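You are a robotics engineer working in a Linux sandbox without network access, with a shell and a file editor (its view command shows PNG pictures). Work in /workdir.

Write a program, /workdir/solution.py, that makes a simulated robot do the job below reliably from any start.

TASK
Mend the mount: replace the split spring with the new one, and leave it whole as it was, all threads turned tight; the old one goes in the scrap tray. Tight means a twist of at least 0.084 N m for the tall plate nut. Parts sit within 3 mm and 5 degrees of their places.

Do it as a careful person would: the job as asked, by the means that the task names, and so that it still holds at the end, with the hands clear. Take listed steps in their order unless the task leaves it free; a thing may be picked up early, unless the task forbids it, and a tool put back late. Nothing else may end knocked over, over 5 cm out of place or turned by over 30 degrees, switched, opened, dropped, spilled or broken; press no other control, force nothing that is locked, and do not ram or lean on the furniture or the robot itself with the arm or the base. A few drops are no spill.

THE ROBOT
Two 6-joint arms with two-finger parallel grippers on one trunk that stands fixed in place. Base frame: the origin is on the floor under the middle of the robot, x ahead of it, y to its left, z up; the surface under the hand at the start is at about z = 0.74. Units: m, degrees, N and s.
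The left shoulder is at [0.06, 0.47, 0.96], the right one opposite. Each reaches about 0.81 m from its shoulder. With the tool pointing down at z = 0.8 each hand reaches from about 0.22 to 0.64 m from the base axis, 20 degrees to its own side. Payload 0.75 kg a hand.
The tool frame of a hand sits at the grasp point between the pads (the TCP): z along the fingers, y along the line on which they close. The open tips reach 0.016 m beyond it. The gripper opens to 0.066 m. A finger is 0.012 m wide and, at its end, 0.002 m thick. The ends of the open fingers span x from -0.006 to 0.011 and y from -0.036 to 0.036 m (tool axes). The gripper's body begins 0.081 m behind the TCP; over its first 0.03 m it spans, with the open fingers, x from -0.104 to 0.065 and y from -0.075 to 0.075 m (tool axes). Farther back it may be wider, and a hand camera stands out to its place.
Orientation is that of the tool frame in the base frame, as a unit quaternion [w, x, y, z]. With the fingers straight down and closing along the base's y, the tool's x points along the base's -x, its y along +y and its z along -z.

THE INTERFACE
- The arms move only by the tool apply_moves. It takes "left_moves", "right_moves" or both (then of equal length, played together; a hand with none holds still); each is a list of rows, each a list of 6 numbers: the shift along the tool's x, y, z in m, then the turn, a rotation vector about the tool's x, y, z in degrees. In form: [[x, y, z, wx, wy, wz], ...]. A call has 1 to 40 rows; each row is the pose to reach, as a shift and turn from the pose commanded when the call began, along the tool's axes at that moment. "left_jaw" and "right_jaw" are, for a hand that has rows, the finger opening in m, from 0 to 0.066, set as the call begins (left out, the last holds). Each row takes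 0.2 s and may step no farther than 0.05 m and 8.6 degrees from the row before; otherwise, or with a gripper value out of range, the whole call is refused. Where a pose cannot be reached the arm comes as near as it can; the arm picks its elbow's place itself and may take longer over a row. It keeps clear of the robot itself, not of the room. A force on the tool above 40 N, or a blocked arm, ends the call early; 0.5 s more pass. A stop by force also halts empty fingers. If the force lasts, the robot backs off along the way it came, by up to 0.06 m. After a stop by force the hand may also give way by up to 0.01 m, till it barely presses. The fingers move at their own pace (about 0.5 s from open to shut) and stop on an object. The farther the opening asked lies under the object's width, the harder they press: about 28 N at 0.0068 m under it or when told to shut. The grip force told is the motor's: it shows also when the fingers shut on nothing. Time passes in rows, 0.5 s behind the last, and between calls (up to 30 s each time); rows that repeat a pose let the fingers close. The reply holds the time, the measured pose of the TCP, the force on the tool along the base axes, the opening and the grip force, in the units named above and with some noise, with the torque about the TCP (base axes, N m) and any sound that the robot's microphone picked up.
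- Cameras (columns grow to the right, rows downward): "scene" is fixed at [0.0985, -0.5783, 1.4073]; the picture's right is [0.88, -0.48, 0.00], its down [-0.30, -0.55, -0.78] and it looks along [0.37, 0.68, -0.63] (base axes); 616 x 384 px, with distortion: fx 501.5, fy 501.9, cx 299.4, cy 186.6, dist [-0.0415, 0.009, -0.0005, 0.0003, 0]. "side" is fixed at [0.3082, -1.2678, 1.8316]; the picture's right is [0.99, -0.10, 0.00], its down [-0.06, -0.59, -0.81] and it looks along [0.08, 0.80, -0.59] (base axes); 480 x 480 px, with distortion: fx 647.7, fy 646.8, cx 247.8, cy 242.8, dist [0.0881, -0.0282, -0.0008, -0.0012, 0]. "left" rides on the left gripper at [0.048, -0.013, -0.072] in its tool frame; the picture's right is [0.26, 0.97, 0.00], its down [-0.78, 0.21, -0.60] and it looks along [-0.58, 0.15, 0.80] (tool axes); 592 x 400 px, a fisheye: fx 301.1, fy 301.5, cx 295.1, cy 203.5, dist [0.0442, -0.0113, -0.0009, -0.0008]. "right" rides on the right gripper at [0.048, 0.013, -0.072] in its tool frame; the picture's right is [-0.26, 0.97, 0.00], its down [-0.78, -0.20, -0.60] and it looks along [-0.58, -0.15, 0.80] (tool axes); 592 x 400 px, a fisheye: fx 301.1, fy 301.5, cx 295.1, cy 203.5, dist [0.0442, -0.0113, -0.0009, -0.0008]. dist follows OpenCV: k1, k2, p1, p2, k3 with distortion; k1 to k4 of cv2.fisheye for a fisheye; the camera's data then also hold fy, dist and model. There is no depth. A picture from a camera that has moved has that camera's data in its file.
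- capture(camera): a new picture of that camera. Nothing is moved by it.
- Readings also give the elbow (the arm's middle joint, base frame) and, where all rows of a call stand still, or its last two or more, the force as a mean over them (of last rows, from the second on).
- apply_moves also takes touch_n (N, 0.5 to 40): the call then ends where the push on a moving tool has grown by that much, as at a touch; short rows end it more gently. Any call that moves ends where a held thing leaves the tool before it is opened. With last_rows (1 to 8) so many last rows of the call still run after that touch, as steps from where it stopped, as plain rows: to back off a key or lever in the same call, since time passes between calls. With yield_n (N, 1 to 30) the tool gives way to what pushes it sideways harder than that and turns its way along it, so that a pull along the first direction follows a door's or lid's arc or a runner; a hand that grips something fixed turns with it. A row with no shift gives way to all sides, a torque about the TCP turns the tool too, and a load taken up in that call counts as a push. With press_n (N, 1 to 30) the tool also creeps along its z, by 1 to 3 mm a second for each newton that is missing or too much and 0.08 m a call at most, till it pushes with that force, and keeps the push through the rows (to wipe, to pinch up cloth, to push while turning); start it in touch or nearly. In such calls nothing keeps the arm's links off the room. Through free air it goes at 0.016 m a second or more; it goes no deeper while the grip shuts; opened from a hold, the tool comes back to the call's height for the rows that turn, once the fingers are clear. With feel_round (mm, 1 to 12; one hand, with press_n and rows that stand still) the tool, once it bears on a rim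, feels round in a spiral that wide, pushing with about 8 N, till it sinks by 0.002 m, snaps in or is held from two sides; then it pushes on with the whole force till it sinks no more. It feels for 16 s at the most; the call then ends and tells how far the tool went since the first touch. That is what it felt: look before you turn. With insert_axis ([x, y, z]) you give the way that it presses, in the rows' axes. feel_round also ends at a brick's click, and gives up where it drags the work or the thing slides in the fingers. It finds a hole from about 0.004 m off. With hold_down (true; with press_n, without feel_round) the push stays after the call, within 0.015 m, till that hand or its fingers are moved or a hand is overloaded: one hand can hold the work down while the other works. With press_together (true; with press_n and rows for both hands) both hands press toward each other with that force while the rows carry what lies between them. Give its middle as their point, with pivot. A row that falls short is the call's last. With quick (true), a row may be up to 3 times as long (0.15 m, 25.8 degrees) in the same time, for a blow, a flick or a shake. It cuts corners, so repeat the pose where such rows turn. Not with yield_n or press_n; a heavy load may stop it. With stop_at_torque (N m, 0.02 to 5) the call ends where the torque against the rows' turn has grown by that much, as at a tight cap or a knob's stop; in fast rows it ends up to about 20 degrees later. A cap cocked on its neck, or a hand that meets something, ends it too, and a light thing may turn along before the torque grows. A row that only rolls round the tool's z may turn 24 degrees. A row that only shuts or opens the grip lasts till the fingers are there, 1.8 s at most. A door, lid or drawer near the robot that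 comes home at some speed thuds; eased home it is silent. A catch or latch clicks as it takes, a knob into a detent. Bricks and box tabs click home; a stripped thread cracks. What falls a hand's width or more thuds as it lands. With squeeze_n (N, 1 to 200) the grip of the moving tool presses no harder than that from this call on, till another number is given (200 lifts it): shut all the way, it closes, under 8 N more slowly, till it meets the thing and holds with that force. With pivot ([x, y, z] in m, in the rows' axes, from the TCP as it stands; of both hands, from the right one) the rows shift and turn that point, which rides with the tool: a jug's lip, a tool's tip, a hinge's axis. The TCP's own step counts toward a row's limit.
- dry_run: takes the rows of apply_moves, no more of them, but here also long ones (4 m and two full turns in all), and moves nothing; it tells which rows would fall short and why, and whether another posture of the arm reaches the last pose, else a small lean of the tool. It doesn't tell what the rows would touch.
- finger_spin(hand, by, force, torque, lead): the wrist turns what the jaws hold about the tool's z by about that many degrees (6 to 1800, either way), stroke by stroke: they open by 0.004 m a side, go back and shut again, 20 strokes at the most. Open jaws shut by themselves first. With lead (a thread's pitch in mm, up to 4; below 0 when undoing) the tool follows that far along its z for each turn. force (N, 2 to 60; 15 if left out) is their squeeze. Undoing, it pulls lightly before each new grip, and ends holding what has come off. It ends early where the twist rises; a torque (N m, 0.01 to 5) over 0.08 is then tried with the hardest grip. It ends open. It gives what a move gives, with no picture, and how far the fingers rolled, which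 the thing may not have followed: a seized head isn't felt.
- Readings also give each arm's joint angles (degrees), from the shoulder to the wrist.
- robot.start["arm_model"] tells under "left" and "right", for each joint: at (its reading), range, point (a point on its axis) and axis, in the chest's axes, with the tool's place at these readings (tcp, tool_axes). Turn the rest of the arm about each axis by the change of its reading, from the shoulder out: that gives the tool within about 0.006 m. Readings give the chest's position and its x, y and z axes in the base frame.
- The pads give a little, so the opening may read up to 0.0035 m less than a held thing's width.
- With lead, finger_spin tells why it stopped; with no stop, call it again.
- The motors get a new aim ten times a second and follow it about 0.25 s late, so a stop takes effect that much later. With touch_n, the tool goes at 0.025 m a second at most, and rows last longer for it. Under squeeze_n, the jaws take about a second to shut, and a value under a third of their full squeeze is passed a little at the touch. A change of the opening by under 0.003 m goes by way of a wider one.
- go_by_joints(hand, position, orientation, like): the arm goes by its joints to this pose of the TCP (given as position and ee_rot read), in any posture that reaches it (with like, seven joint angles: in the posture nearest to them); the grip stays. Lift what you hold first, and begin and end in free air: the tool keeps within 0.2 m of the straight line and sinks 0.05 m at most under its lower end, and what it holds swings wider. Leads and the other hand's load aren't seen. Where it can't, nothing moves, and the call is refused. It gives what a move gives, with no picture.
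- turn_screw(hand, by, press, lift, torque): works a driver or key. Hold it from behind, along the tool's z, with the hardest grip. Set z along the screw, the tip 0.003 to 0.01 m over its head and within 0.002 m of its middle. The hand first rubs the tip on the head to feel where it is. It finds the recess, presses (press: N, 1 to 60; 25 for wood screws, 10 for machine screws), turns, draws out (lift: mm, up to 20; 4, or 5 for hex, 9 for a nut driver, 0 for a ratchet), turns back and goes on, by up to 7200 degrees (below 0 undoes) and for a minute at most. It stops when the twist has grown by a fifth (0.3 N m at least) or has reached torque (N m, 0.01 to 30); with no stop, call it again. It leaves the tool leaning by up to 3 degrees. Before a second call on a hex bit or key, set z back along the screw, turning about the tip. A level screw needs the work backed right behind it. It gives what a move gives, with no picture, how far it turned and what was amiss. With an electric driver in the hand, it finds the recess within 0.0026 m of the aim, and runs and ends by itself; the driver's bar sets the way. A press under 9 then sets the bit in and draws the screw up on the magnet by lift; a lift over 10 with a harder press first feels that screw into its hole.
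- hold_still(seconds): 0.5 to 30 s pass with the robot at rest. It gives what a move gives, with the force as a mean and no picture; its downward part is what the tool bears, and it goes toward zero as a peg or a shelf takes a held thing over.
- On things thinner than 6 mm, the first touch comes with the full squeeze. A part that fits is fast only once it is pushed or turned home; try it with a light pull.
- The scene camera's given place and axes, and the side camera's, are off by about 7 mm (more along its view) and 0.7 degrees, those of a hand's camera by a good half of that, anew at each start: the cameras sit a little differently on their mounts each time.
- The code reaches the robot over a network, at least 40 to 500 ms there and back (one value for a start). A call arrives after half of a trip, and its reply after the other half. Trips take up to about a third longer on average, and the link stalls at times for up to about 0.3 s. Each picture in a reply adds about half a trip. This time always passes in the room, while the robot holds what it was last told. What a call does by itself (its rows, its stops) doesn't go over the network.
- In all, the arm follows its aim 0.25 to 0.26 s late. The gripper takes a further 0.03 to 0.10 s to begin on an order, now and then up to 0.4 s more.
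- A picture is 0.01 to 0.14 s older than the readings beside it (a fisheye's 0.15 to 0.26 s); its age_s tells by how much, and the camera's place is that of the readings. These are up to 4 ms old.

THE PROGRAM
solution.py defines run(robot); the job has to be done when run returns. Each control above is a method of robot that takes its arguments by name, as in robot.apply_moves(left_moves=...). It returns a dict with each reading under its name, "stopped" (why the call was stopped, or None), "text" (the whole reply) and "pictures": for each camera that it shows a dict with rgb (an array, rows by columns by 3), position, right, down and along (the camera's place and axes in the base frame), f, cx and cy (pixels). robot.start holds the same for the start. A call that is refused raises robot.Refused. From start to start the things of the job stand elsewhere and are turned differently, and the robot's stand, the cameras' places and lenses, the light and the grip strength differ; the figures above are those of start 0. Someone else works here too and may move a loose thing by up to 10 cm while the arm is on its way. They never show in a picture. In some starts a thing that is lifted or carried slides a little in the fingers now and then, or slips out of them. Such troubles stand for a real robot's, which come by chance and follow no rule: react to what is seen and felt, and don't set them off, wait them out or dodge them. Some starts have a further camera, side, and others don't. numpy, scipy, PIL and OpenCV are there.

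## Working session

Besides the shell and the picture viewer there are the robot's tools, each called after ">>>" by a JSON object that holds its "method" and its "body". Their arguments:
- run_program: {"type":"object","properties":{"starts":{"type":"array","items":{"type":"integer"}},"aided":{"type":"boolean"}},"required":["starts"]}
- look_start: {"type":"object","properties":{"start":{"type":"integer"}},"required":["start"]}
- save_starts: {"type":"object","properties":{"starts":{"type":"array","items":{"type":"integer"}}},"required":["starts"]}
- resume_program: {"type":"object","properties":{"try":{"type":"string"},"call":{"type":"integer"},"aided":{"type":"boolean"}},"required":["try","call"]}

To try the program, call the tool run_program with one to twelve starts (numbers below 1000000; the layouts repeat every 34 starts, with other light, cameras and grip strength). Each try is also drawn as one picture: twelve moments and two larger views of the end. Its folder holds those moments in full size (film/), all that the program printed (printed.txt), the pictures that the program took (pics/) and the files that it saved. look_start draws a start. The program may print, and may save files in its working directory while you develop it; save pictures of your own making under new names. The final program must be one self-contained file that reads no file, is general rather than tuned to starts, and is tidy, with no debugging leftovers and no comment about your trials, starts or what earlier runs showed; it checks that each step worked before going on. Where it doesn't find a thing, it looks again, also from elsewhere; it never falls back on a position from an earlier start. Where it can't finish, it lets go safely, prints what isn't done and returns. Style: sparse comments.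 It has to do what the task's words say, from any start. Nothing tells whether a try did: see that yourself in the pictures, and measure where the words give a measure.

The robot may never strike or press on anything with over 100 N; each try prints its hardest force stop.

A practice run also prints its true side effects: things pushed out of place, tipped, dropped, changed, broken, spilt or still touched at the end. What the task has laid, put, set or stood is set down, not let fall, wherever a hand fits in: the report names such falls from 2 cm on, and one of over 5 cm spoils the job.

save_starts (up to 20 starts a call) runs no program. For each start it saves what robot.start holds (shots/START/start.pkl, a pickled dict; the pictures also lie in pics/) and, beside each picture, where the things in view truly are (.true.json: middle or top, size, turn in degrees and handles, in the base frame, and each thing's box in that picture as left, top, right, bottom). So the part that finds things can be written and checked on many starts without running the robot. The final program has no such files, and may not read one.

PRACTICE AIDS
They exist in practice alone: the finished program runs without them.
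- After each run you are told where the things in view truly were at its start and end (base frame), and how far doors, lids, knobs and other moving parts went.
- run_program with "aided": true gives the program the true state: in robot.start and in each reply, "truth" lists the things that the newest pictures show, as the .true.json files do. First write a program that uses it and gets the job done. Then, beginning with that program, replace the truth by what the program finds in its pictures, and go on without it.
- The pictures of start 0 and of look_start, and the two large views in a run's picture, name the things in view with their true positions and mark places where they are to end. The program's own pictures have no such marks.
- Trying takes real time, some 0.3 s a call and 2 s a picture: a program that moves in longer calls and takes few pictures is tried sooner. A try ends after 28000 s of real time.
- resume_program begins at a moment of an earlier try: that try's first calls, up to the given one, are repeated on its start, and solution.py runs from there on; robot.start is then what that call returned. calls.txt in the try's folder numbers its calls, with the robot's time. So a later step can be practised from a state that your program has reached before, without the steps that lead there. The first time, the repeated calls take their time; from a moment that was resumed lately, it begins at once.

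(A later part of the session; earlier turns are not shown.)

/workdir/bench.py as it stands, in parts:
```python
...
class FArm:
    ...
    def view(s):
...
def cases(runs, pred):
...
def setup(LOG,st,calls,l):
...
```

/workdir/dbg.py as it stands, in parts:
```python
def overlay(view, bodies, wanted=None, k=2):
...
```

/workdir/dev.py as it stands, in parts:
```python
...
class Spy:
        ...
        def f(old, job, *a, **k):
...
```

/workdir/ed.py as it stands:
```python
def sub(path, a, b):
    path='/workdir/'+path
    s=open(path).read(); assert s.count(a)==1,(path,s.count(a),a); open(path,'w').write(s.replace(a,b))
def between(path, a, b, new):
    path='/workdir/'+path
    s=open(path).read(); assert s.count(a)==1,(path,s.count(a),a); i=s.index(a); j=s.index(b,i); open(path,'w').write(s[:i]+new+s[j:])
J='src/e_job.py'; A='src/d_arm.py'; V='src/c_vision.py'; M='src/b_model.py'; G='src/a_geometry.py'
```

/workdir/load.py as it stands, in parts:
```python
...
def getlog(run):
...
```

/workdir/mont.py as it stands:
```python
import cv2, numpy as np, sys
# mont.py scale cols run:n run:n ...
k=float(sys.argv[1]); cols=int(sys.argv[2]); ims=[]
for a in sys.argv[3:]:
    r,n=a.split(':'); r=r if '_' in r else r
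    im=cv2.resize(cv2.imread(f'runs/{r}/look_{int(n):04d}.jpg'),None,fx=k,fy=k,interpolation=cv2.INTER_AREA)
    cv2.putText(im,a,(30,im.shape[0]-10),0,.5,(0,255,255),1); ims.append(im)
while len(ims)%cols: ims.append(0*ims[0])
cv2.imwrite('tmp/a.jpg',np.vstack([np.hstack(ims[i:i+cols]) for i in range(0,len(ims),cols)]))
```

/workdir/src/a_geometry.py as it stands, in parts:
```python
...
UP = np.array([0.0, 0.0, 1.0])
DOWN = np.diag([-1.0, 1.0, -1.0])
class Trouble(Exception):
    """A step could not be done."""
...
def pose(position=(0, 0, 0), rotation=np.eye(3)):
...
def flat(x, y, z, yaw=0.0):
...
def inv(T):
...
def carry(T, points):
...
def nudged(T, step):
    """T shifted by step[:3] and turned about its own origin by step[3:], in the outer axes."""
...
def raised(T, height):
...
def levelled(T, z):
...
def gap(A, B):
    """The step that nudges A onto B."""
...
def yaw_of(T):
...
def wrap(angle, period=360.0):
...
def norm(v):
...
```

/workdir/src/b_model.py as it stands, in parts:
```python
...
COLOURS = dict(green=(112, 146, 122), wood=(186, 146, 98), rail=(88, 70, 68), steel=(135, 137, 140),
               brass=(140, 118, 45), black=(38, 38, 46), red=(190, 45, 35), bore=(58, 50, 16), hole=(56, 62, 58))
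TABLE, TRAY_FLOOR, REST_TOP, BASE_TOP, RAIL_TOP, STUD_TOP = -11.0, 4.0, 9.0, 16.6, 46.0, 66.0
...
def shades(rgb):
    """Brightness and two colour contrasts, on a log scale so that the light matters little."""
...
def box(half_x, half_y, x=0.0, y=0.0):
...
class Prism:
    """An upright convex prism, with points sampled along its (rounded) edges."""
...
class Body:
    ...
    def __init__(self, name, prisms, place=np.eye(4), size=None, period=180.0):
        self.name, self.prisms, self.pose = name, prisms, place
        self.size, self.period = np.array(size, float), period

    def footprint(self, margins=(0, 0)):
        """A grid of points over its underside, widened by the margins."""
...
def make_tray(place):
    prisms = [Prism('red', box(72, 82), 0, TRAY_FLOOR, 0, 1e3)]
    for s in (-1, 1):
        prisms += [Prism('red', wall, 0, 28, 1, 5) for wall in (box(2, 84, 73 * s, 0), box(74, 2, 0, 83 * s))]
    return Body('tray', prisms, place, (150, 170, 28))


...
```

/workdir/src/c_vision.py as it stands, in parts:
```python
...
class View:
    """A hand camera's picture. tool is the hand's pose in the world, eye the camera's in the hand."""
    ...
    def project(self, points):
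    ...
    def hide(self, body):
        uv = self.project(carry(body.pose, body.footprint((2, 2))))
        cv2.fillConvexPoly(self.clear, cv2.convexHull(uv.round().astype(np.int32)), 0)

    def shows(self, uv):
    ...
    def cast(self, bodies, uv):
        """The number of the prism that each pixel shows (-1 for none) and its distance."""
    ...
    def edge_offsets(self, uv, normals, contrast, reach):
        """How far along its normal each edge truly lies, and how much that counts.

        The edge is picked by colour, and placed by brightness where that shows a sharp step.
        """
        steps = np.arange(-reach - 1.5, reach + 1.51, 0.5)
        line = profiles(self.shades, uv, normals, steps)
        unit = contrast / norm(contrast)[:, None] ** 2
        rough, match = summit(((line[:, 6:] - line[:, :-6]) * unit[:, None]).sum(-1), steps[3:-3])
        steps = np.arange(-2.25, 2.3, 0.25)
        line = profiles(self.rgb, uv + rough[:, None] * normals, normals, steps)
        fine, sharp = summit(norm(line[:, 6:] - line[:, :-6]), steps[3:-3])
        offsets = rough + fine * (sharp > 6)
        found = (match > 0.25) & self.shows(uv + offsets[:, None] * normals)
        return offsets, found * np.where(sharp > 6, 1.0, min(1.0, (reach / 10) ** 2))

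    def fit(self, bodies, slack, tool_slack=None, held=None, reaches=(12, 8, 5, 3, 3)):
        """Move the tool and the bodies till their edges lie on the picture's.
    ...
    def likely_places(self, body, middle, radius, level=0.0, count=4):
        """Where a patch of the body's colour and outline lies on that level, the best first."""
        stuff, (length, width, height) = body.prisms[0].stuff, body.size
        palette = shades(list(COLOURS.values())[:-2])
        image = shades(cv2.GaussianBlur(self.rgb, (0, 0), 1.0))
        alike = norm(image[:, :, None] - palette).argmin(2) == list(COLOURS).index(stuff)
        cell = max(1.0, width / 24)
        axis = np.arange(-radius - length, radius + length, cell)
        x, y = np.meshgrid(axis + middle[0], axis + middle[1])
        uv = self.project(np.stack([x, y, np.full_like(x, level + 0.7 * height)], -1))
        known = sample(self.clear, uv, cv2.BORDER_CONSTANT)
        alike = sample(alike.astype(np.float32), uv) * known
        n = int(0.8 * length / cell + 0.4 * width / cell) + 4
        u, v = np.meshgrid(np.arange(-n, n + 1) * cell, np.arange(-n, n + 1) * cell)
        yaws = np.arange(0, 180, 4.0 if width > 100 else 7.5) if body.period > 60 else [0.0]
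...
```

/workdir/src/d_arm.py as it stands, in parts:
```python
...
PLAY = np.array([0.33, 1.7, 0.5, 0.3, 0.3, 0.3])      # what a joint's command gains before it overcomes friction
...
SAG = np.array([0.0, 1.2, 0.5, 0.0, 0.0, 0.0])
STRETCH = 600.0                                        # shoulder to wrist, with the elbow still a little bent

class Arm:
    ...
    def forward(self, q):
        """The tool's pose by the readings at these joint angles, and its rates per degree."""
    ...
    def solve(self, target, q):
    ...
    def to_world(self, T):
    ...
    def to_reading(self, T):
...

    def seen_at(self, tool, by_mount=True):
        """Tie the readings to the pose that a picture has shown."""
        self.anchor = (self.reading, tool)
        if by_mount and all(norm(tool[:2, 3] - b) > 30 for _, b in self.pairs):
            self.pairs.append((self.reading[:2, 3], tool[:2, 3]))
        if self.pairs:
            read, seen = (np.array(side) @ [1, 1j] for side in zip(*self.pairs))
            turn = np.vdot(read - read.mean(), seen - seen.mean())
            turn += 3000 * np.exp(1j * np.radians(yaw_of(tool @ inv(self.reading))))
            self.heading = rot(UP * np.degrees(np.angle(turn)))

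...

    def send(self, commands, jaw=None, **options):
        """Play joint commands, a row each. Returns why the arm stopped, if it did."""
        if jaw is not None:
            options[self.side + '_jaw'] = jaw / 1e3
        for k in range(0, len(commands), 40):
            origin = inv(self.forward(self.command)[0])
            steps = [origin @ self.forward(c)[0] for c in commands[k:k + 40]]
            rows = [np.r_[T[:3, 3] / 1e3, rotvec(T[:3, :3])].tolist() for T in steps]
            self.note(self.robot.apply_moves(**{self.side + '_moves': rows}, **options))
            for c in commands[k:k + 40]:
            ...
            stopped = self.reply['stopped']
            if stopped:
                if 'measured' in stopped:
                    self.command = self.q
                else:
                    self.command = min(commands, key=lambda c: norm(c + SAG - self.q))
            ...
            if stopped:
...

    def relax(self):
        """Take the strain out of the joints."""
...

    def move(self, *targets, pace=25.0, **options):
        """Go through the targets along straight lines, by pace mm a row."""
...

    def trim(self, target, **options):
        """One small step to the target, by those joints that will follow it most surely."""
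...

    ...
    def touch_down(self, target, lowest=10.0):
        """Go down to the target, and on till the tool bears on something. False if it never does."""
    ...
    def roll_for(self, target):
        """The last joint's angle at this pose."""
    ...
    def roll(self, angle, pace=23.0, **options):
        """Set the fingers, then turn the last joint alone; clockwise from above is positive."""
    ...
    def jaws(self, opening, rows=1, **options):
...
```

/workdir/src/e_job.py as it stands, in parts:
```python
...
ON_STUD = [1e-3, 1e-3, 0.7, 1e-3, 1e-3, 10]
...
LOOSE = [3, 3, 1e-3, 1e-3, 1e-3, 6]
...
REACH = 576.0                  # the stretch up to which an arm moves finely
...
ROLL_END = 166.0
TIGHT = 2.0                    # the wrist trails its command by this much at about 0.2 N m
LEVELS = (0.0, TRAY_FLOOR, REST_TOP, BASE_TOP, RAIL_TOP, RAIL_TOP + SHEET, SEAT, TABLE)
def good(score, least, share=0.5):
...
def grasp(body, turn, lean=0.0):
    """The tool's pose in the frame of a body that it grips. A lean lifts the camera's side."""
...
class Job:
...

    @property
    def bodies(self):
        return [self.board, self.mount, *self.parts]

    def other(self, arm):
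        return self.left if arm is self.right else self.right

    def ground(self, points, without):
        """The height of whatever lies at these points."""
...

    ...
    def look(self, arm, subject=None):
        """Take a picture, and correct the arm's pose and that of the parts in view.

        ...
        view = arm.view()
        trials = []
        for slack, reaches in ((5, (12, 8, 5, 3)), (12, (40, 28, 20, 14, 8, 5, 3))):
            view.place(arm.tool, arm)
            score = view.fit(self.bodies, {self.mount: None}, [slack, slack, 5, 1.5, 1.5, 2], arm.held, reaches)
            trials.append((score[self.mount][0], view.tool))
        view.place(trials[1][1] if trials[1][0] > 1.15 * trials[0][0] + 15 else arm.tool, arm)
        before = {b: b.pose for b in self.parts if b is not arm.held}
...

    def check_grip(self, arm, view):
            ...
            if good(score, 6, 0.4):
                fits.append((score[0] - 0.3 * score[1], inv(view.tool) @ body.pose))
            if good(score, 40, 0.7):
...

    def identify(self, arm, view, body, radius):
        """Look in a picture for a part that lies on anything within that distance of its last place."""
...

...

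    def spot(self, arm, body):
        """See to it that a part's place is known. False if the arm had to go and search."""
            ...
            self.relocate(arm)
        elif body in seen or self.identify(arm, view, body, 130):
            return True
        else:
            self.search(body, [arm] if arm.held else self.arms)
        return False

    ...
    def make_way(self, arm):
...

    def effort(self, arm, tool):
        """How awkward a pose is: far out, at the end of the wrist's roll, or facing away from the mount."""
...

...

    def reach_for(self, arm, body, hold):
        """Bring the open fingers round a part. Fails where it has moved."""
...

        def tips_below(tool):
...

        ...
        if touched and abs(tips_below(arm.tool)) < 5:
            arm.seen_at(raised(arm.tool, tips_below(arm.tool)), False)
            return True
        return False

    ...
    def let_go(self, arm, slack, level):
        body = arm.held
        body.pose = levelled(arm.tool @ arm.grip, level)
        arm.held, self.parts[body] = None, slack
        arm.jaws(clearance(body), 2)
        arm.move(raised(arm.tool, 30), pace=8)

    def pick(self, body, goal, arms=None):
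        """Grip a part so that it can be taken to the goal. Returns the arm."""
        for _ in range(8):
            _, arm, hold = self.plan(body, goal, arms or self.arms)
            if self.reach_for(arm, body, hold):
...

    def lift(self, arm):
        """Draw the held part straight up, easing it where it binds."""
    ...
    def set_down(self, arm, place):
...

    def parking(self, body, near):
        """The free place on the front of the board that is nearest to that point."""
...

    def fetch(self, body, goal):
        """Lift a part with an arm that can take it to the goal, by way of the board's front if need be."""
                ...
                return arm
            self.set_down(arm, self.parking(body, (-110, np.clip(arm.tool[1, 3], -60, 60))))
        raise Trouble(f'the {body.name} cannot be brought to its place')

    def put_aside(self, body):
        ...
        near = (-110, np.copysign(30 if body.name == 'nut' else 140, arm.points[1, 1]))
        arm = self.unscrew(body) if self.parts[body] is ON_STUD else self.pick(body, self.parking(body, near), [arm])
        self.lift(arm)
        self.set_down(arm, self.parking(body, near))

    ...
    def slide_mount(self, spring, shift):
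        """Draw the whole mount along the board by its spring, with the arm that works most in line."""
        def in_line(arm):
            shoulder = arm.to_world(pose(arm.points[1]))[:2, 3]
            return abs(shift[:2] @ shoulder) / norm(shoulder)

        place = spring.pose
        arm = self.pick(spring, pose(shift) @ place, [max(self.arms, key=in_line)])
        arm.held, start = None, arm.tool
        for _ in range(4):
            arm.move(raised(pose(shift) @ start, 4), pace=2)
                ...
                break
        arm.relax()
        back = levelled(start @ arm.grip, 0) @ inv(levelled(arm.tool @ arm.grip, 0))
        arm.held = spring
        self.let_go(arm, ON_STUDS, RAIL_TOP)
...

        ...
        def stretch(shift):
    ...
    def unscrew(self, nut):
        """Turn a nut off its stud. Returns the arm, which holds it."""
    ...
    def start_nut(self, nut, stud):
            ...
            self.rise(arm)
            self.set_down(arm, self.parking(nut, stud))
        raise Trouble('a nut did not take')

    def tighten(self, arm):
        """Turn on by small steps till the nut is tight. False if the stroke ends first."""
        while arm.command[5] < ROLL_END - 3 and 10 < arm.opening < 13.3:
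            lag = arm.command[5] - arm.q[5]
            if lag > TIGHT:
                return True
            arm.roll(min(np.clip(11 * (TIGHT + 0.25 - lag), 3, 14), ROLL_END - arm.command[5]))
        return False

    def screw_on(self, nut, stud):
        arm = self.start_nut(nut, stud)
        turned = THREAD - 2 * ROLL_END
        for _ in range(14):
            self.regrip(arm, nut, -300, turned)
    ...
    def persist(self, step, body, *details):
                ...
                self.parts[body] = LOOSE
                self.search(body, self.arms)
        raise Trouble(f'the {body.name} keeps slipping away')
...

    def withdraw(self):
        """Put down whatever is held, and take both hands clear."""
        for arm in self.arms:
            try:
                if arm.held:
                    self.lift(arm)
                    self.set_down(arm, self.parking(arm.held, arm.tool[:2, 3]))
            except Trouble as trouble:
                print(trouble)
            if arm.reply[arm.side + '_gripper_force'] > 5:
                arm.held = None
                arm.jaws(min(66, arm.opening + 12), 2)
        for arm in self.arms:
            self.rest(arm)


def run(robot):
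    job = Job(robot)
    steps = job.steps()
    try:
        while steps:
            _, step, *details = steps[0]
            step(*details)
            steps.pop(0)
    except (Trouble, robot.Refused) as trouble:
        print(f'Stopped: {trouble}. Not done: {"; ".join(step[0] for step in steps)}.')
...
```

View /workdir/tmp/a.jpg

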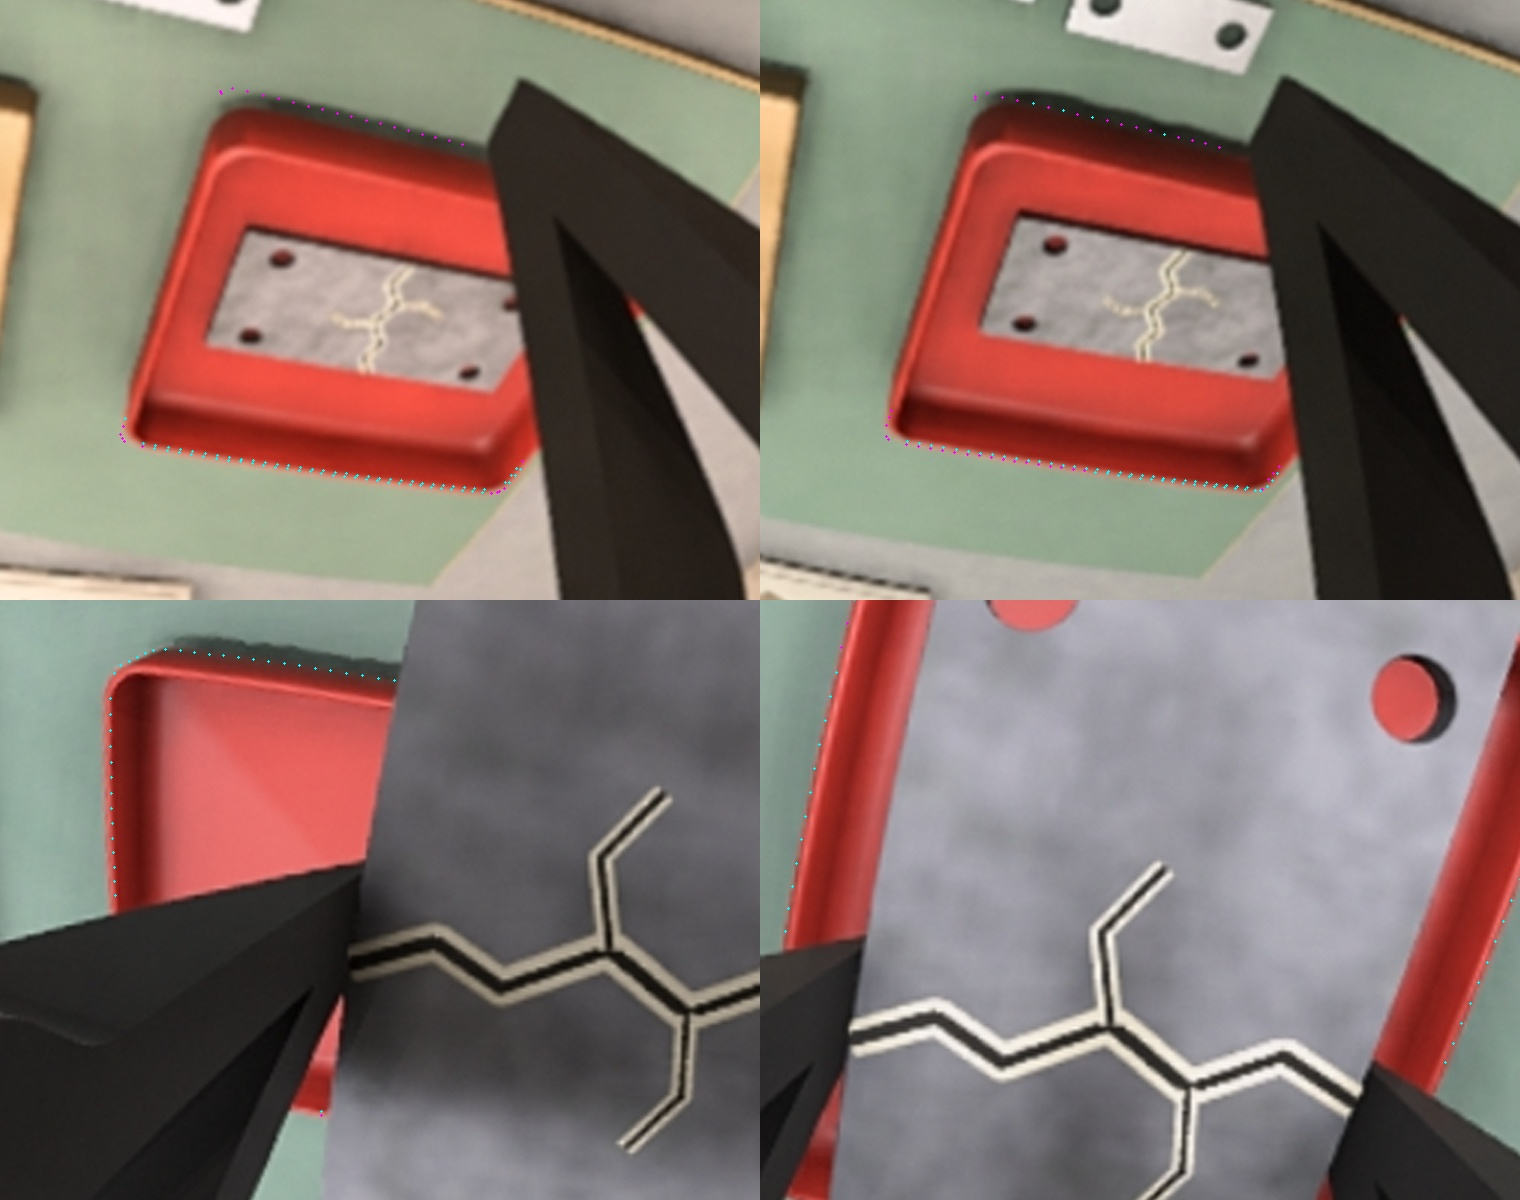

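```bash
cd /workdir; cat > p1.py <<'E'
from ed import *
sub(M, """    prisms = [Prism('red', box(72, 82), 0, TRAY_FLOOR, 0, 1e3)]
    for s in (-1, 1):
        prisms += [Prism('red', wall, 0, 28, 1, 5) for wall in (box(2, 84, 73 * s, 0), box(74, 2, 0, 83 * s))]""",
"""    prisms = [Prism('red', box(70, 80), 0, TRAY_FLOOR, 0, 1e3)]
    for s in (-1, 1):
        prisms += [Prism('red', wall, 6, 28, 1) for wall in (box(3, 82, 72 * s, 0), box(72, 3, 0, 82 * s))]""")
sub(V, """        uv = self.project(carry(body.pose, body.footprint((2, 2))))
        cv2.fillConvexPoly(self.clear, cv2.convexHull(uv.round().astype(np.int32)), 0)
""", """        points = body.footprint((2, 2))
        uv = self.project(carry(body.pose, np.vstack([points, points + UP * body.size[2]])))
        cv2.fillConvexPoly(self.clear, cv2.convexHull(uv.round().astype(np.int32)), 0)

    def balance(self, bodies):
        \"\"\"Take the camera's tint out, by the colour of the first body.\"\"\"
        uv = np.mgrid[:self.rgb.shape[1]:8, :self.rgb.shape[0]:8].reshape(2, -1).T
        uv = uv[self.shows(uv) & (self.cast(bodies, uv)[0] == 0)]
        if len(uv) > 50:
            self.shades[..., 1:] -= (np.median(self.shades[uv[:, 1], uv[:, 0]], 0) - bodies[0].prisms[0].shade)[1:]
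""")
sub(V, """        stuff, (length, width, height) = body.prisms[0].stuff, body.size
        palette = shades(list(COLOURS.values())[:-2])
        image = shades(cv2.GaussianBlur(self.rgb, (0, 0), 1.0))
        alike = norm(image[:, :, None] - palette).argmin(2) == list(COLOURS).index(stuff)
""", """        length, width, height = body.size
        nearest = norm(cv2.GaussianBlur(self.shades, (0, 0), 0.8)[:, :, None] - shades(list(COLOURS.values())[:-2])).argmin(2)
        looks = ('black', 'steel') if body.stuff == 'black' else (body.stuff,)    # black glares like bright steel
        alike = np.isin(list(COLOURS), looks)[nearest]
""")
sub(M, """        self.name, self.prisms, self.pose = name, prisms, place
""", """        self.name, self.prisms, self.stuff, self.pose = name, prisms, prisms[0].stuff, place
""")

# arm
sub(A, """        if jaw is not None:
            options[self.side + '_jaw'] = jaw / 1e3
        for k in range(0, len(commands), 40):""", """        if jaw is not None:
            options[self.side + '_jaw'] = jaw / 1e3
        commands = [c for a, b in zip([self.command, *commands], commands) for c in self.rows_between(a, b)]
        for k in range(0, len(commands), 40):""")
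sub(A, """            if stopped:
                if 'measured' in stopped:
                    self.command = self.q
""", """            if 'out of reach' in self.reply['text']:
                stopped = 'out of reach'
            if stopped:
                if 'measured' in stopped or stopped == 'out of reach':
                    self.command = self.q
""")
sub(A, """    def send(self, commands, jaw=None, **options):""", """    def rows_between(self, a, b):
        \"\"\"The commands that lead from a to b in steps that a row may take.\"\"\"
        way = gap(self.forward(a)[0], self.forward(b)[0])
        n = max(norm(way[:3]) / 47, norm(way[3:]) / (8.2 if (a != b)[:5].any() else 23.5))
        return np.linspace(a, b, int(n) + 2)[1:]

    def send(self, commands, jaw=None, **options):""")
between(A, "    def move(self, *targets", "    def trim(", '''    def move(self, target, pace=25.0, **options):
        """Go to the target along a straight line, by pace mm a row."""
        if self.stretch(target) > STRETCH:
            raise Trouble(f'the {self.side} hand cannot reach that far')
        start, q, taken, commands = self.tool, self.q, self.taken, []
        base = self.command - self.q - self.taken
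        turn = self.roll_for(target) - q[5]
        if abs(turn) < 90:
            turn = 0.0
        way = gap(start, target @ flat(0, 0, 0, -turn))
        n = int(max(norm(way[:3]) / pace, (norm(way[3:]) + abs(turn)) / 6)) + 1
        for k in range(1, n + 1):
            aim = self.solve(self.to_reading(nudged(start, way * k / n) @ flat(0, 0, 0, turn * k / n)), q)
            q, taken = aim, np.clip(taken + 6 * (aim - q), 0, PLAY)
            commands.append(base + q + taken)
        return self.send(commands, **options)

''')
sub(A, "STRETCH = 600.0                                        # shoulder to wrist, with the elbow still a little bent",
       "STRETCH = 620.0                                        # shoulder to wrist: no target may lie farther")

# job
sub(J, """        trials = []
        for slack, reaches in ((5, (12, 8, 5, 3)), (12, (40, 28, 20, 14, 8, 5, 3))):
            view.place(arm.tool, arm)
            score = view.fit(self.bodies, {self.mount: None}, [slack, slack, 5, 1.5, 1.5, 2], arm.held, reaches)
            trials.append((score[self.mount][0], view.tool))
""", """        marks, trials = {self.mount: None, subject or self.mount: None}, []
        for slack, reaches in ((5, (12, 8, 5, 3)), (12, (40, 28, 20, 14, 8, 5, 3))):
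            view.place(arm.tool, arm)
            score = view.fit(self.bodies, marks, [slack, slack, 5, 1.5, 1.5, 2], arm.held, reaches)
            trials.append((sum(matched for matched, _ in score.values()), view.tool))
""")
sub(J, "fits.append((score[0] - 0.3 * score[1], inv(view.tool) @ body.pose))", "fits.append((score[0] - 0.3 * score[1] - abs(x) - abs(tilt) / 2, inv(view.tool) @ body.pose))")
between(J, "    def identify(self", "    def spot(self", '''    def identify(self, view, body, radius):
        """Look in a picture for a part that lies on anything within that distance of its last place."""
        fits, before = [], body.pose
        view.balance(self.bodies)
        for other in self.parts:
            if other is not body and (other.stuff == body.stuff or other in (arm.held for arm in self.arms)):
                view.hide(other)
        places = [before]
        for level in (0.0,) if body is self.tray else LEVELS:
            places += view.likely_places(body, before[:2, 3], radius, level)
        for place in places:
            turn = body.period * round(wrap(yaw_of(before) - yaw_of(place)) / body.period)
            body.pose = place @ flat(0, 0, 0, turn)
            below = self.ground(carry(place, body.footprint((-4, -4))), body) - place[2, 3]
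            if (abs(below) < 3).any() and (below > 3).mean() < 0.2:
                score = view.fit(self.bodies, {body: [6, 6, 1e-3, 1e-3, 1e-3, 20]})[body]
                if good(score, 15, 0.65):
                    fits.append((score[0] ** 2 / score[1], body.pose))
        body.pose = max(fits, key=lambda f: f[0])[1] if fits else before
        return bool(fits)

    def search(self, body):
        """Look for a part from several sides with a free hand, near its last place first."""
        place = flat(*body.pose[:2, 3], 0)
        arm = min((a for a in self.arms if not a.held), key=lambda a: a.stretch(place @ grasp(body, 0)))
        way = place[:2, 3] - arm.shoulder
        for back, swing, height, radius in ((50, 0, 160, 140), (70, 50, 170, 140), (70, -50, 170, 140),
                                            (100, 0, 260, 450), (60, 70, 260, 450), (60, -70, 260, 450)):
            over = place @ flat(0, 0, height, np.degrees(np.arctan2(way[1], way[0])) + swing) @ pose((-back, 0, 0), DOWN)
            over[0, 3] = max(over[0, 3], -170)
            while arm.stretch(over) > REACH:
                over[:2, 3] += 0.02 * (arm.shoulder - over[:2, 3])
            self.make_way(arm)
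            arm.move(over, jaw=66)
            if self.identify(self.look(arm)[0], body, radius):
                return
        raise Trouble(f'the {body.name} was not found')

''')
sub(J, "self.identify(arm, view, body, 130)", "self.identify(view, body, 130)")
sub(J, "self.search(body, [arm] if arm.held else self.arms)", "self.search(body)")
sub(J, "self.search(body, self.arms)", "self.search(body)")
sub(A, """    def seen_at(self""", """    @property
    def shoulder(self):
        return self.to_world(pose(self.points[1]))[:2, 3]

    def seen_at(self""")
between(J, "    def effort(self", "    def reach_for(", '''    def crowded(self, body, place):
        """Whether anything stands where open fingers need room round a body at that place."""
        funnel = carry(place, np.vstack([body.footprint((6 + 0.2 * h, 12 + 0.4 * h)) + UP * h for h in (1, 9, 15, 26)]))
        return (self.ground(funnel, body) > funnel[:, 2]).any()

    def effort(self, arm, body, place, hold):
        """How awkward a grasp is: far out, at the end of the wrist's roll, facing away from the mount, or cramped."""
        tool = place @ hold
        facing = tool[:2, 0] @ tool[:2, 3] / (norm(tool[:2, 3]) + 30)
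        excess = max(0.0, arm.stretch(tool) - REACH)
        cramped = body.name == 'nut' and self.crowded(body, flat(*place[:3, 3], yaw_of(tool)))
        return 3 * excess - 3 * facing + (excess < 30 and 100 * (abs(arm.roll_for(tool)) > 150)) + 60 * cramped

    def placing(self, arm, body, place, hold):
        """The effort of putting the body there, and its pose; a nut may face any way."""
        places = [place @ flat(0, 0, 0, turn) for turn in range(0, 360, 60 if body.name == 'nut' else 360)]
        return min(((self.effort(arm, body, p, hold), p) for p in places), key=lambda c: c[0])

    def plan(self, body, goal, arms):
        """The arm and the grasp with which the body is best taken to the goal."""
        def cost(arm, turn, lean):
            hold = grasp(body, turn, lean)
            return lean + self.effort(arm, body, body.pose, hold) + min(self.placing(arm, body, goal, hold)[0], 70)

        leans = (0,) if body.name == 'nut' else range(0, 31, 3)
        choices = [(arm, turn, lean) for arm in arms for turn in np.arange(0, 360, body.period) for lean in leans]
        arm, turn, lean = min(choices, key=lambda c: cost(*c))
        return arm, grasp(body, turn, lean)

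''')
sub(J, "_, arm, hold = self.plan(", "arm, hold = self.plan(")
sub(J, """            arm.seen_at(raised(arm.tool, tips_below(arm.tool)), False)
""", """            arm.relax()
            arm.seen_at(raised(arm.tool, tips_below(arm.tool)), False)
""")
sub(J, """        body = arm.held
        body.pose = levelled(arm.tool @ arm.grip, level)
""", """        body = arm.held
        arm.relax()
        body.pose = levelled(arm.tool @ arm.grip, level)
""")
between(J, "    def parking(self", "    def fetch(", '''    def parking(self, arm, body, near):
        """The free place on the board within the arm's reach that is nearest to that point."""
        others = [b for b in self.nuts + self.plates if b is not body and self.parts[b] is LOOSE]
        places = [self.board.pose @ flat(x, y, 0, yaw) for x in range(-140, -19, 5) for y in range(-300, 301, 10)
                  for yaw in ((0,) if body.name == 'nut' else (90, 0))]
        for place in sorted(places, key=lambda p: norm(p[:2, 3] - near)):
            if (arm.stretch(place @ grasp(body, 0)) < REACH
                    and all(norm(place[:2, 3] - b.pose[:2, 3]) > (body.size[0] + b.size[0]) / 2 + 20 for b in others)
                    and self.ground(carry(place, body.footprint((2, 2))), body).min() > -1
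                    and not self.crowded(body, place)):
                return place
        raise Trouble(f'there is no room for the {body.name}')

''')
sub(J, "self.set_down(arm, self.parking(body, (-110, np.clip(arm.tool[1, 3], -60, 60))))", "self.set_down(arm, self.parking(arm, body, (-110, np.clip(arm.tool[1, 3], -60, 60))))")
sub(J, """        arm = self.unscrew(body) if self.parts[body] is ON_STUD else self.pick(body, self.parking(body, near), [arm])
        self.lift(arm)
        self.set_down(arm, self.parking(body, near))""", """        arm = self.unscrew(body) if self.parts[body] is ON_STUD else self.pick(body, self.parking(arm, body, near), [arm])
        self.lift(arm)
        self.set_down(arm, self.parking(arm, body, near))""")
sub(J, "self.set_down(arm, self.parking(nut, stud))", "self.set_down(arm, self.parking(arm, nut, (-110, stud[1])))")
sub(J, """        def in_line(arm):
            shoulder = arm.to_world(pose(arm.points[1]))[:2, 3]
            return abs(shift[:2] @ shoulder) / norm(shoulder)

        place = spring.pose
        arm = self.pick(spring, pose(shift) @ place, [max(self.arms, key=in_line)])
""", """        place = spring.pose
        arm = max(self.arms, key=lambda a: abs(shift[:2] @ a.shoulder) / norm(a.shoulder))
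        self.pick(spring, pose(shift) @ place, [arm])
""")
between(J, "    def tighten(self", "    def screw_on(", '''    def tighten(self, arm):
        """Turn on by small steps till the wrist trails, or the nut prises the fingers apart. False if the stroke ends first."""
        snug = arm.opening
        while arm.command[5] < ROLL_END - 3 and arm.opening > 10:
            lag, snug = arm.command[5] - arm.q[5], min(snug, arm.opening)
            if lag > TIGHT or (lag > 0.65 * TIGHT and arm.opening > snug + 0.6):
                return True
            if arm.opening > 13.3:
                break
            arm.roll(min(np.clip(11 * (TIGHT + 0.25 - lag), 3, 14), ROLL_END - arm.command[5]))
        return False

''')
between(J, "    def withdraw(self", "def run(robot)", '''    def withdraw(self):
        """Put down whatever is held, and take both hands clear."""
        def park(arm):
            if arm.held:
                self.lift(arm)
                self.set_down(arm, self.parking(arm, arm.held, arm.tool[:2, 3]))

        def lower(arm):
            if arm.held:
                arm.touch_down(arm.tool, arm.tool[2, 3] + 30)

        def release(arm):
            arm.held = None
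            if arm.reply[arm.side + '_gripper_force'] > 5:
                arm.jaws(min(66, arm.opening + 12), 2)

        for action in (park, lower, release, self.rest):
            for arm in self.arms:
                try:
                    action(arm)
                except (Trouble, self.robot.Refused) as trouble:
                    print(f'While withdrawing: {trouble}.')


''')
E
python p1.py; grep -n "move(" src/e_job.py | grep -v "pace=\|jaw=" ; OMP_NUM_THREADS=1 python t8.py 0 > tmp/o0 & OMP_NUM_THREADS=1 python t8.py 1 > tmp/o1; wait; cat tmp/o0 tmp/o1 | grep -vE "\{'good': [0-9]+\}"
```

```text
86:            arm.move(arm.to_world(pose((x, np.copysign(y, arm.points[1, 1]), 980), DOWN)))
226:            arm.move(home)
235:        arm.move(at_height(target, CRUISE), **options)
452:            arm.move(at_height(start, arm.tool[2, 3] + 4))
013_start1 596 nut 20 2.7 ['new spring', 'tray', 'split spring', 'plate', 'plate', 'nut', 'nut', 'nut', 'nut', 'mount']
013_start1 596 nut 30 2.6 ['new spring', 'tray', 'split spring', 'plate', 'plate', 'nut', 'nut', 'nut', 'nut', 'mount']
013_start1 598 nut 10 2.7 ['new spring', 'tray', 'split spring', 'plate', 'plate', 'nut', 'nut', 'nut', 'mount']
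013_start1 598 nut 20 2.7 ['new spring', 'tray', 'split spring', 'plate', 'plate', 'nut', 'nut', 'nut', 'mount']
013_start1 598 nut 30 2.7 ['new spring', 'tray', 'split spring', 'plate', 'plate', 'nut', 'nut', 'nut', 'mount']
013_start6 20 nut 30 40.7 ['nut']
('new spring', False, 30) {'unseen': 1}
('nut', False, 30) {'unseen': 3, 'good': 7, 'WRONG': 1}
('nut', True, 10) {'good': 9, 'WRONG': 1}
('nut', True, 20) {'good': 7, 'WRONG': 2, 'unseen': 1}
('nut', True, 30) {'good': 8, 'WRONG': 2}
('plate', False, 30) {'unseen': 1, 'good': 2}
104.4706015586853
('nut', False, 30) {'good': 8, 'unseen': 1}
('nut', True, 30) {'good': 6, 'unseen': 1}
96.05865120887756
```

```bash
cd /workdir; python - <<'E'
from ed import *
sub(V,"cell = max(1.0, width / 24)","cell = max(1.5, width / 24)")
E
cat > t10.py <<'E'
exec(open('bench.py').read())
rng=np.random.default_rng(int(sys.argv[1]))
runs=['013_start%d'%s for s in ((1,18,23,19),(6,13,20,25))[int(sys.argv[1])%2]]
res={}
t0=time.time()
for run,LOG,st,calls,l in cases(runs, lambda r,l: l[4][2,3]>105 and norm(gap(l[3],l[4]))>0.01 and not (r[-2:] in ('19','20') and l[1]>362-(r[-2:]=='20')*40)):
    job,view,h,grip=setup(LOG,st,calls,l)
    job.left.held=h
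    for body in job.parts:
        if job.parts[body] is not LOOSE or norm(body.pose[:2,3]-l[4][:2,3])>170: continue
        if rng.random()>dict(nut=.06,plate=.25,tray=.2).get(body.name,.6): continue
        uv=view.project(carry(body.pose,body.footprint()))
        vis=view.shows(uv).mean()
        if vis<0.75 or h is job.old: continue
        true=body.pose
        a=rng.uniform(0,6.28); d=rng.uniform(20,100)
        body.pose=flat(true[0,3]+d*np.cos(a),true[1,3]+d*np.sin(a),true[2,3],yaw_of(true)+rng.uniform(-40,40))
        v=FArm(view,l[4],h,grip).view(); v.shades=v.shades.copy()
        t=time.time()
        ok=job.identify(v,body,140)
        err=norm(body.pose[:3,3]-true[:3,3])
        kind='good' if ok and err<6 else 'WRONG' if ok else 'unseen'
        res.setdefault(body.name,[]).append(kind)
        if kind!='good': print(run,l[1],body.name,true[:3,3],kind,body.pose[:3,3],'vis %.2f t %.0f'%(vis,time.time()-t),flush=True)
        body.pose=true
    if time.time()-t0>520: break
from collections import Counter
for k in sorted(res): print(k,dict(Counter(res[k])))
print(time.time()-t0)
E
OMP_NUM_THREADS=1 python t10.py 0 > tmp/o0 & OMP_NUM_THREADS=1 python t10.py 1 > tmp/o1; wait; cat tmp/o0 tmp/o1
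```

```text
013_start1 598 tray [ -8.91 280.8    0.  ] unseen [ 32.08 208.66   0.  ] vis 0.77 t 1
013_start1 598 nut [-75.71 150.94   9.  ] unseen [-92.17 178.41   9.  ] vis 1.00 t 1
013_start1 600 nut [-71.56 148.49  -0.  ] unseen [-101.15  168.78   -0.  ] vis 1.00 t 1
013_start18 146 nut [-117.22  -32.1    -0.  ] unseen [ -52.92 -106.71   -0.  ] vis 1.00 t 1
013_start18 245 nut [-114.08   70.83   -0.  ] unseen [-118.22   49.96   -0.  ] vis 1.00 t 1
new spring {'good': 3}
nut {'good': 3, 'unseen': 4}
plate {'good': 2}
split spring {'good': 5}
tray {'unseen': 1}
70.47387433052063
013_start13 269 tray [ -1.11 233.13  -0.  ] unseen [-48.52 171.7   -0.  ] vis 0.83 t 1
nut {'good': 3}
tray {'unseen': 1, 'good': 1}
9.51460576057434
```

```bash
cd /workdir; grep -nE 'search|identify|!!' runs/013_start{1,18}/trace.txt | cut -c1-170 | sed -E 's/<<run_path>[^,]*,//; s/  +/ /g; s/runs.013_//'; grep -n 'set_down' runs/013_start1/trace.txt | sed -E 's/  +/ /g'; python mont.py .6 2 013_start1:596 013_start1:598 013_start18:146 013_start13:269
```

```text
start1/trace.txt:779: > identify (left, nut[-109. 146. -0.], 130) t=1089
start1/trace.txt:780: < identify True
start1/trace.txt:787: > identify (left, nut[-76. 151. 9.], 130) t=1093
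start1/trace.txt:788: < identify False
start1/trace.txt:789: > search (nut[-76. 151. 9.], (left, right)) t=1093
start1/trace.txt:792: > identify (left, nut[-77. 148. 9.], 140) t=1098
start1/trace.txt:793: < identify True
start1/trace.txt:815: > identify (left, nut[-73. 148. 9.], 130) t=1121
start1/trace.txt:816: < identify True
start1/trace.txt:824: > identify (left, nut[-111. 147. -0.], 130) t=1127
start1/trace.txt:825: < identify False
start1/trace.txt:826: > search (nut[-111. 147. -0.], (left, right)) t=1127
start1/trace.txt:829: > identify (left, nut[-111. 146. -0.], 140) t=1133
start1/trace.txt:830: < identify True
start1/trace.txt:1023: !!#766 apply_moves t=1408.1 stopped=stopped in row 8 (right hand): the force on the tool passed its limit at 40 N (the readings are from
87: > set_down (right, [-110. -137. 0.]) t=132
158: > set_down (right, [ -70. -137. 0.]) t=249
226: > set_down (left, [-108. 143. 0.]) t=371
288: > set_down (left, [-68. 143. 0.]) t=485
322: > set_down (right, [-111. -187. 0.]) t=530
355: > set_down (left, [-108. 193. 0.]) t=575
389: > set_down (left, [ -1. 276. 4.]) t=617
```

View /workdir/tmp/a.jpg

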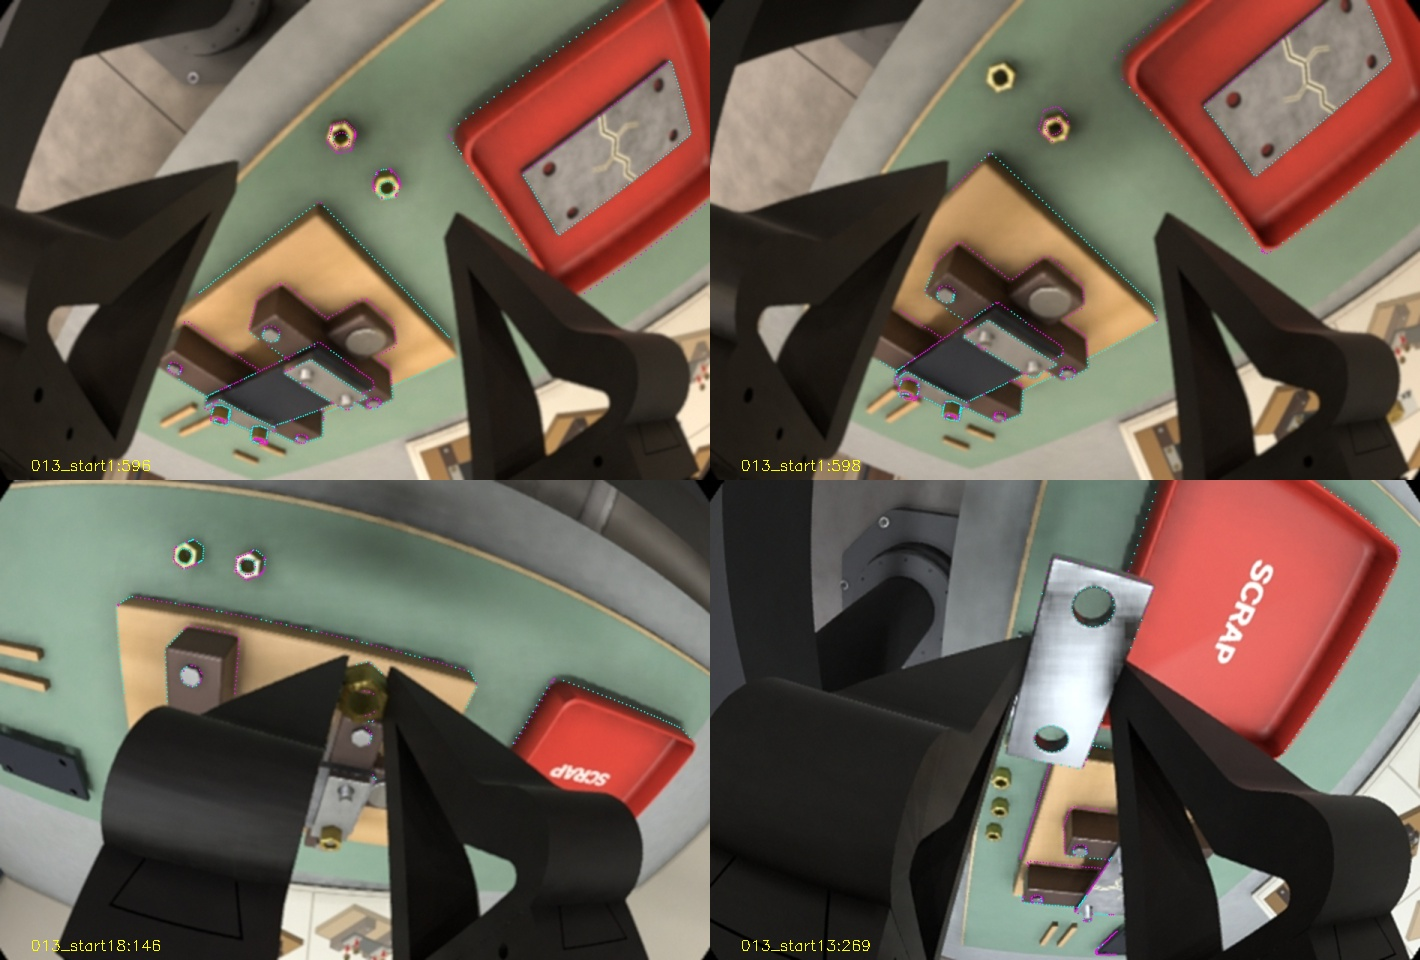

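```bash
cd /workdir; cat > t11.py <<'E'
exec(open('bench.py').read())
rng=np.random.default_rng(0)
runs=['013_start%d'%s for s in (1,18,23,19,6,13,20,25,31,33,5)]
import inspect
src=open('src/c_vision.py').read()
def variant(cap):
    ns=dict(globals()); exec(src.replace("unit = contrast / norm(contrast)[:, None] ** 2","unit = contrast / (norm(contrast) * np.minimum(norm(contrast), %f))[:, None]"%cap),ns); return ns['View'].edge_offsets
V={c:variant(c) for c in (9,0.7,0.5,0.35)}
S={c:([],[]) for c in V}
for run,LOG,st,calls,l in cases(runs, lambda r,l: l[4][2,3]>25 and l[4][0,3]<-50 and l[9] is None):
    job,view,h,grip=setup(LOG,st,calls,l)
    near=[b for b in job.nuts if job.parts[b] is LOOSE and norm(b.pose[:2,3]-l[4][:2,3])<15 and abs(b.pose[2,3])<1]
    if not near: continue
    body=near[0]; p=body.pose
    d=rng.normal(size=3)
    for c in V:
        View.edge_offsets=V[c]
        body.pose=p@flat(1.5*d[0],1.5*d[1],0,4*d[2]); s=view.fit(job.bodies,{body:LOOSE})[body]; S[c][0].append((s[0]/max(s[1],1),run,l[1],s))
        body.pose=p@flat(17*np.cos(d[0]*3),17*np.sin(d[0]*3),0,30*d[2]); s=view.fit(job.bodies,{body:LOOSE})[body]
        if norm(body.pose[:2,3]-p[:2,3])>4: S[c][1].append(s[0]/max(s[1],1))
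for c in V:
    a=np.array([x[0] for x in S[c][0]]); b=np.array(S[c][1])
    print(c,len(a),'true',np.percentile(a,[0,2,5,10,25,50]),'false',np.percentile(b,[50,90,97,100]),[x[1][9:]+':%d'%x[2] for x in sorted(S[c][0])[:5]])
E
OMP_NUM_THREADS=1 python t11.py
```

```text
9 81 true [0.   0.   0.33 0.61 0.76 0.86] false [0.   0.05 0.11 0.15] ['1:598', '1:602', '1:604', '1:611', '1:613']
0.7 81 true [0.   0.   0.5  0.67 0.82 0.92] false [0.   0.04 0.12 0.17] ['1:598', '1:602', '1:604', '1:611', '1:596']
0.5 81 true [0.   0.   0.5  0.69 0.83 0.92] false [0.   0.07 0.14 0.17] ['1:598', '1:602', '1:604', '1:611', '1:596']
0.35 81 true [0.   0.   0.5  0.69 0.83 0.92] false [0.   0.09 0.16 0.2 ] ['1:598', '1:602', '1:604', '1:611', '1:596']
```

```bash
cd /workdir; python - <<'E'
from ed import *
sub(V,"unit = contrast / norm(contrast)[:, None] ** 2","unit = contrast / (norm(contrast) * np.minimum(norm(contrast), 0.5))[:, None]")
E
cat > t12.py <<'E'
exec(open('bench.py').read())
ims=[]
for run,n in (('013_start1',596),('013_start1',613),('013_start18',146)):
    LOG,st,calls=getlog(run)
    l=[l for l in LOG if l[0]=='look' and l[1]==n][0]
    job,view,h,grip=setup(LOG,st,calls,l)
    body=min([b for b in job.nuts if b is not h],key=lambda b: norm(b.pose[:2,3]-l[4][:2,3]))
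    p=body.pose
    for turn in (0,15,30,45):
        body.pose=p@flat(0,0,0,turn)
        sc=view.fit(job.bodies,{body:LOOSE})[body]
        print(n,turn,sc,gap(p,body.pose))
        if turn in (0,30):
            im=overlay(view,job.bodies,[body],10)
            c=(view.project(body.pose[:3,3]+UP*6)*10).astype(int)
            ims.append(im[c[1]-200:c[1]+200,c[0]-200:c[0]+200,::-1])
cv2.imwrite('tmp/a.jpg',np.vstack([np.hstack(ims[0::2]),np.hstack(ims[1::2])]))
E
python t12.py
```

```text
596 0 (30, 65) [-2.12  1.03 -0.   -0.   -0.   -0.75]
596 15 (42, 63) [-2.16  0.58 -0.    0.    0.   14.12]
596 30 (42, 66) [-2.26  0.42 -0.    0.    0.   28.35]
596 45 (45, 73) [-1.67  1.03 -0.    0.    0.   44.86]
613 0 (32, 52) [-1.03 -0.1  -0.    0.   -0.   -1.47]
613 15 (31, 56) [-1.07  0.84 -0.    0.   -0.    8.54]
613 30 (26, 59) [-1.64  1.   -0.    0.   -0.   30.98]
613 45 (37, 63) [-1.79  1.11 -0.    0.   -0.   49.77]
146 0 (59, 77) [-0.33 -0.48 -0.    0.   -0.   -1.42]
146 15 (59, 75) [-0.34 -0.38 -0.    0.    0.   12.94]
146 30 (58, 75) [-0.46 -0.43 -0.    0.    0.   28.74]
146 45 (69, 84) [-0.54 -0.57 -0.    0.    0.   52.28]
```

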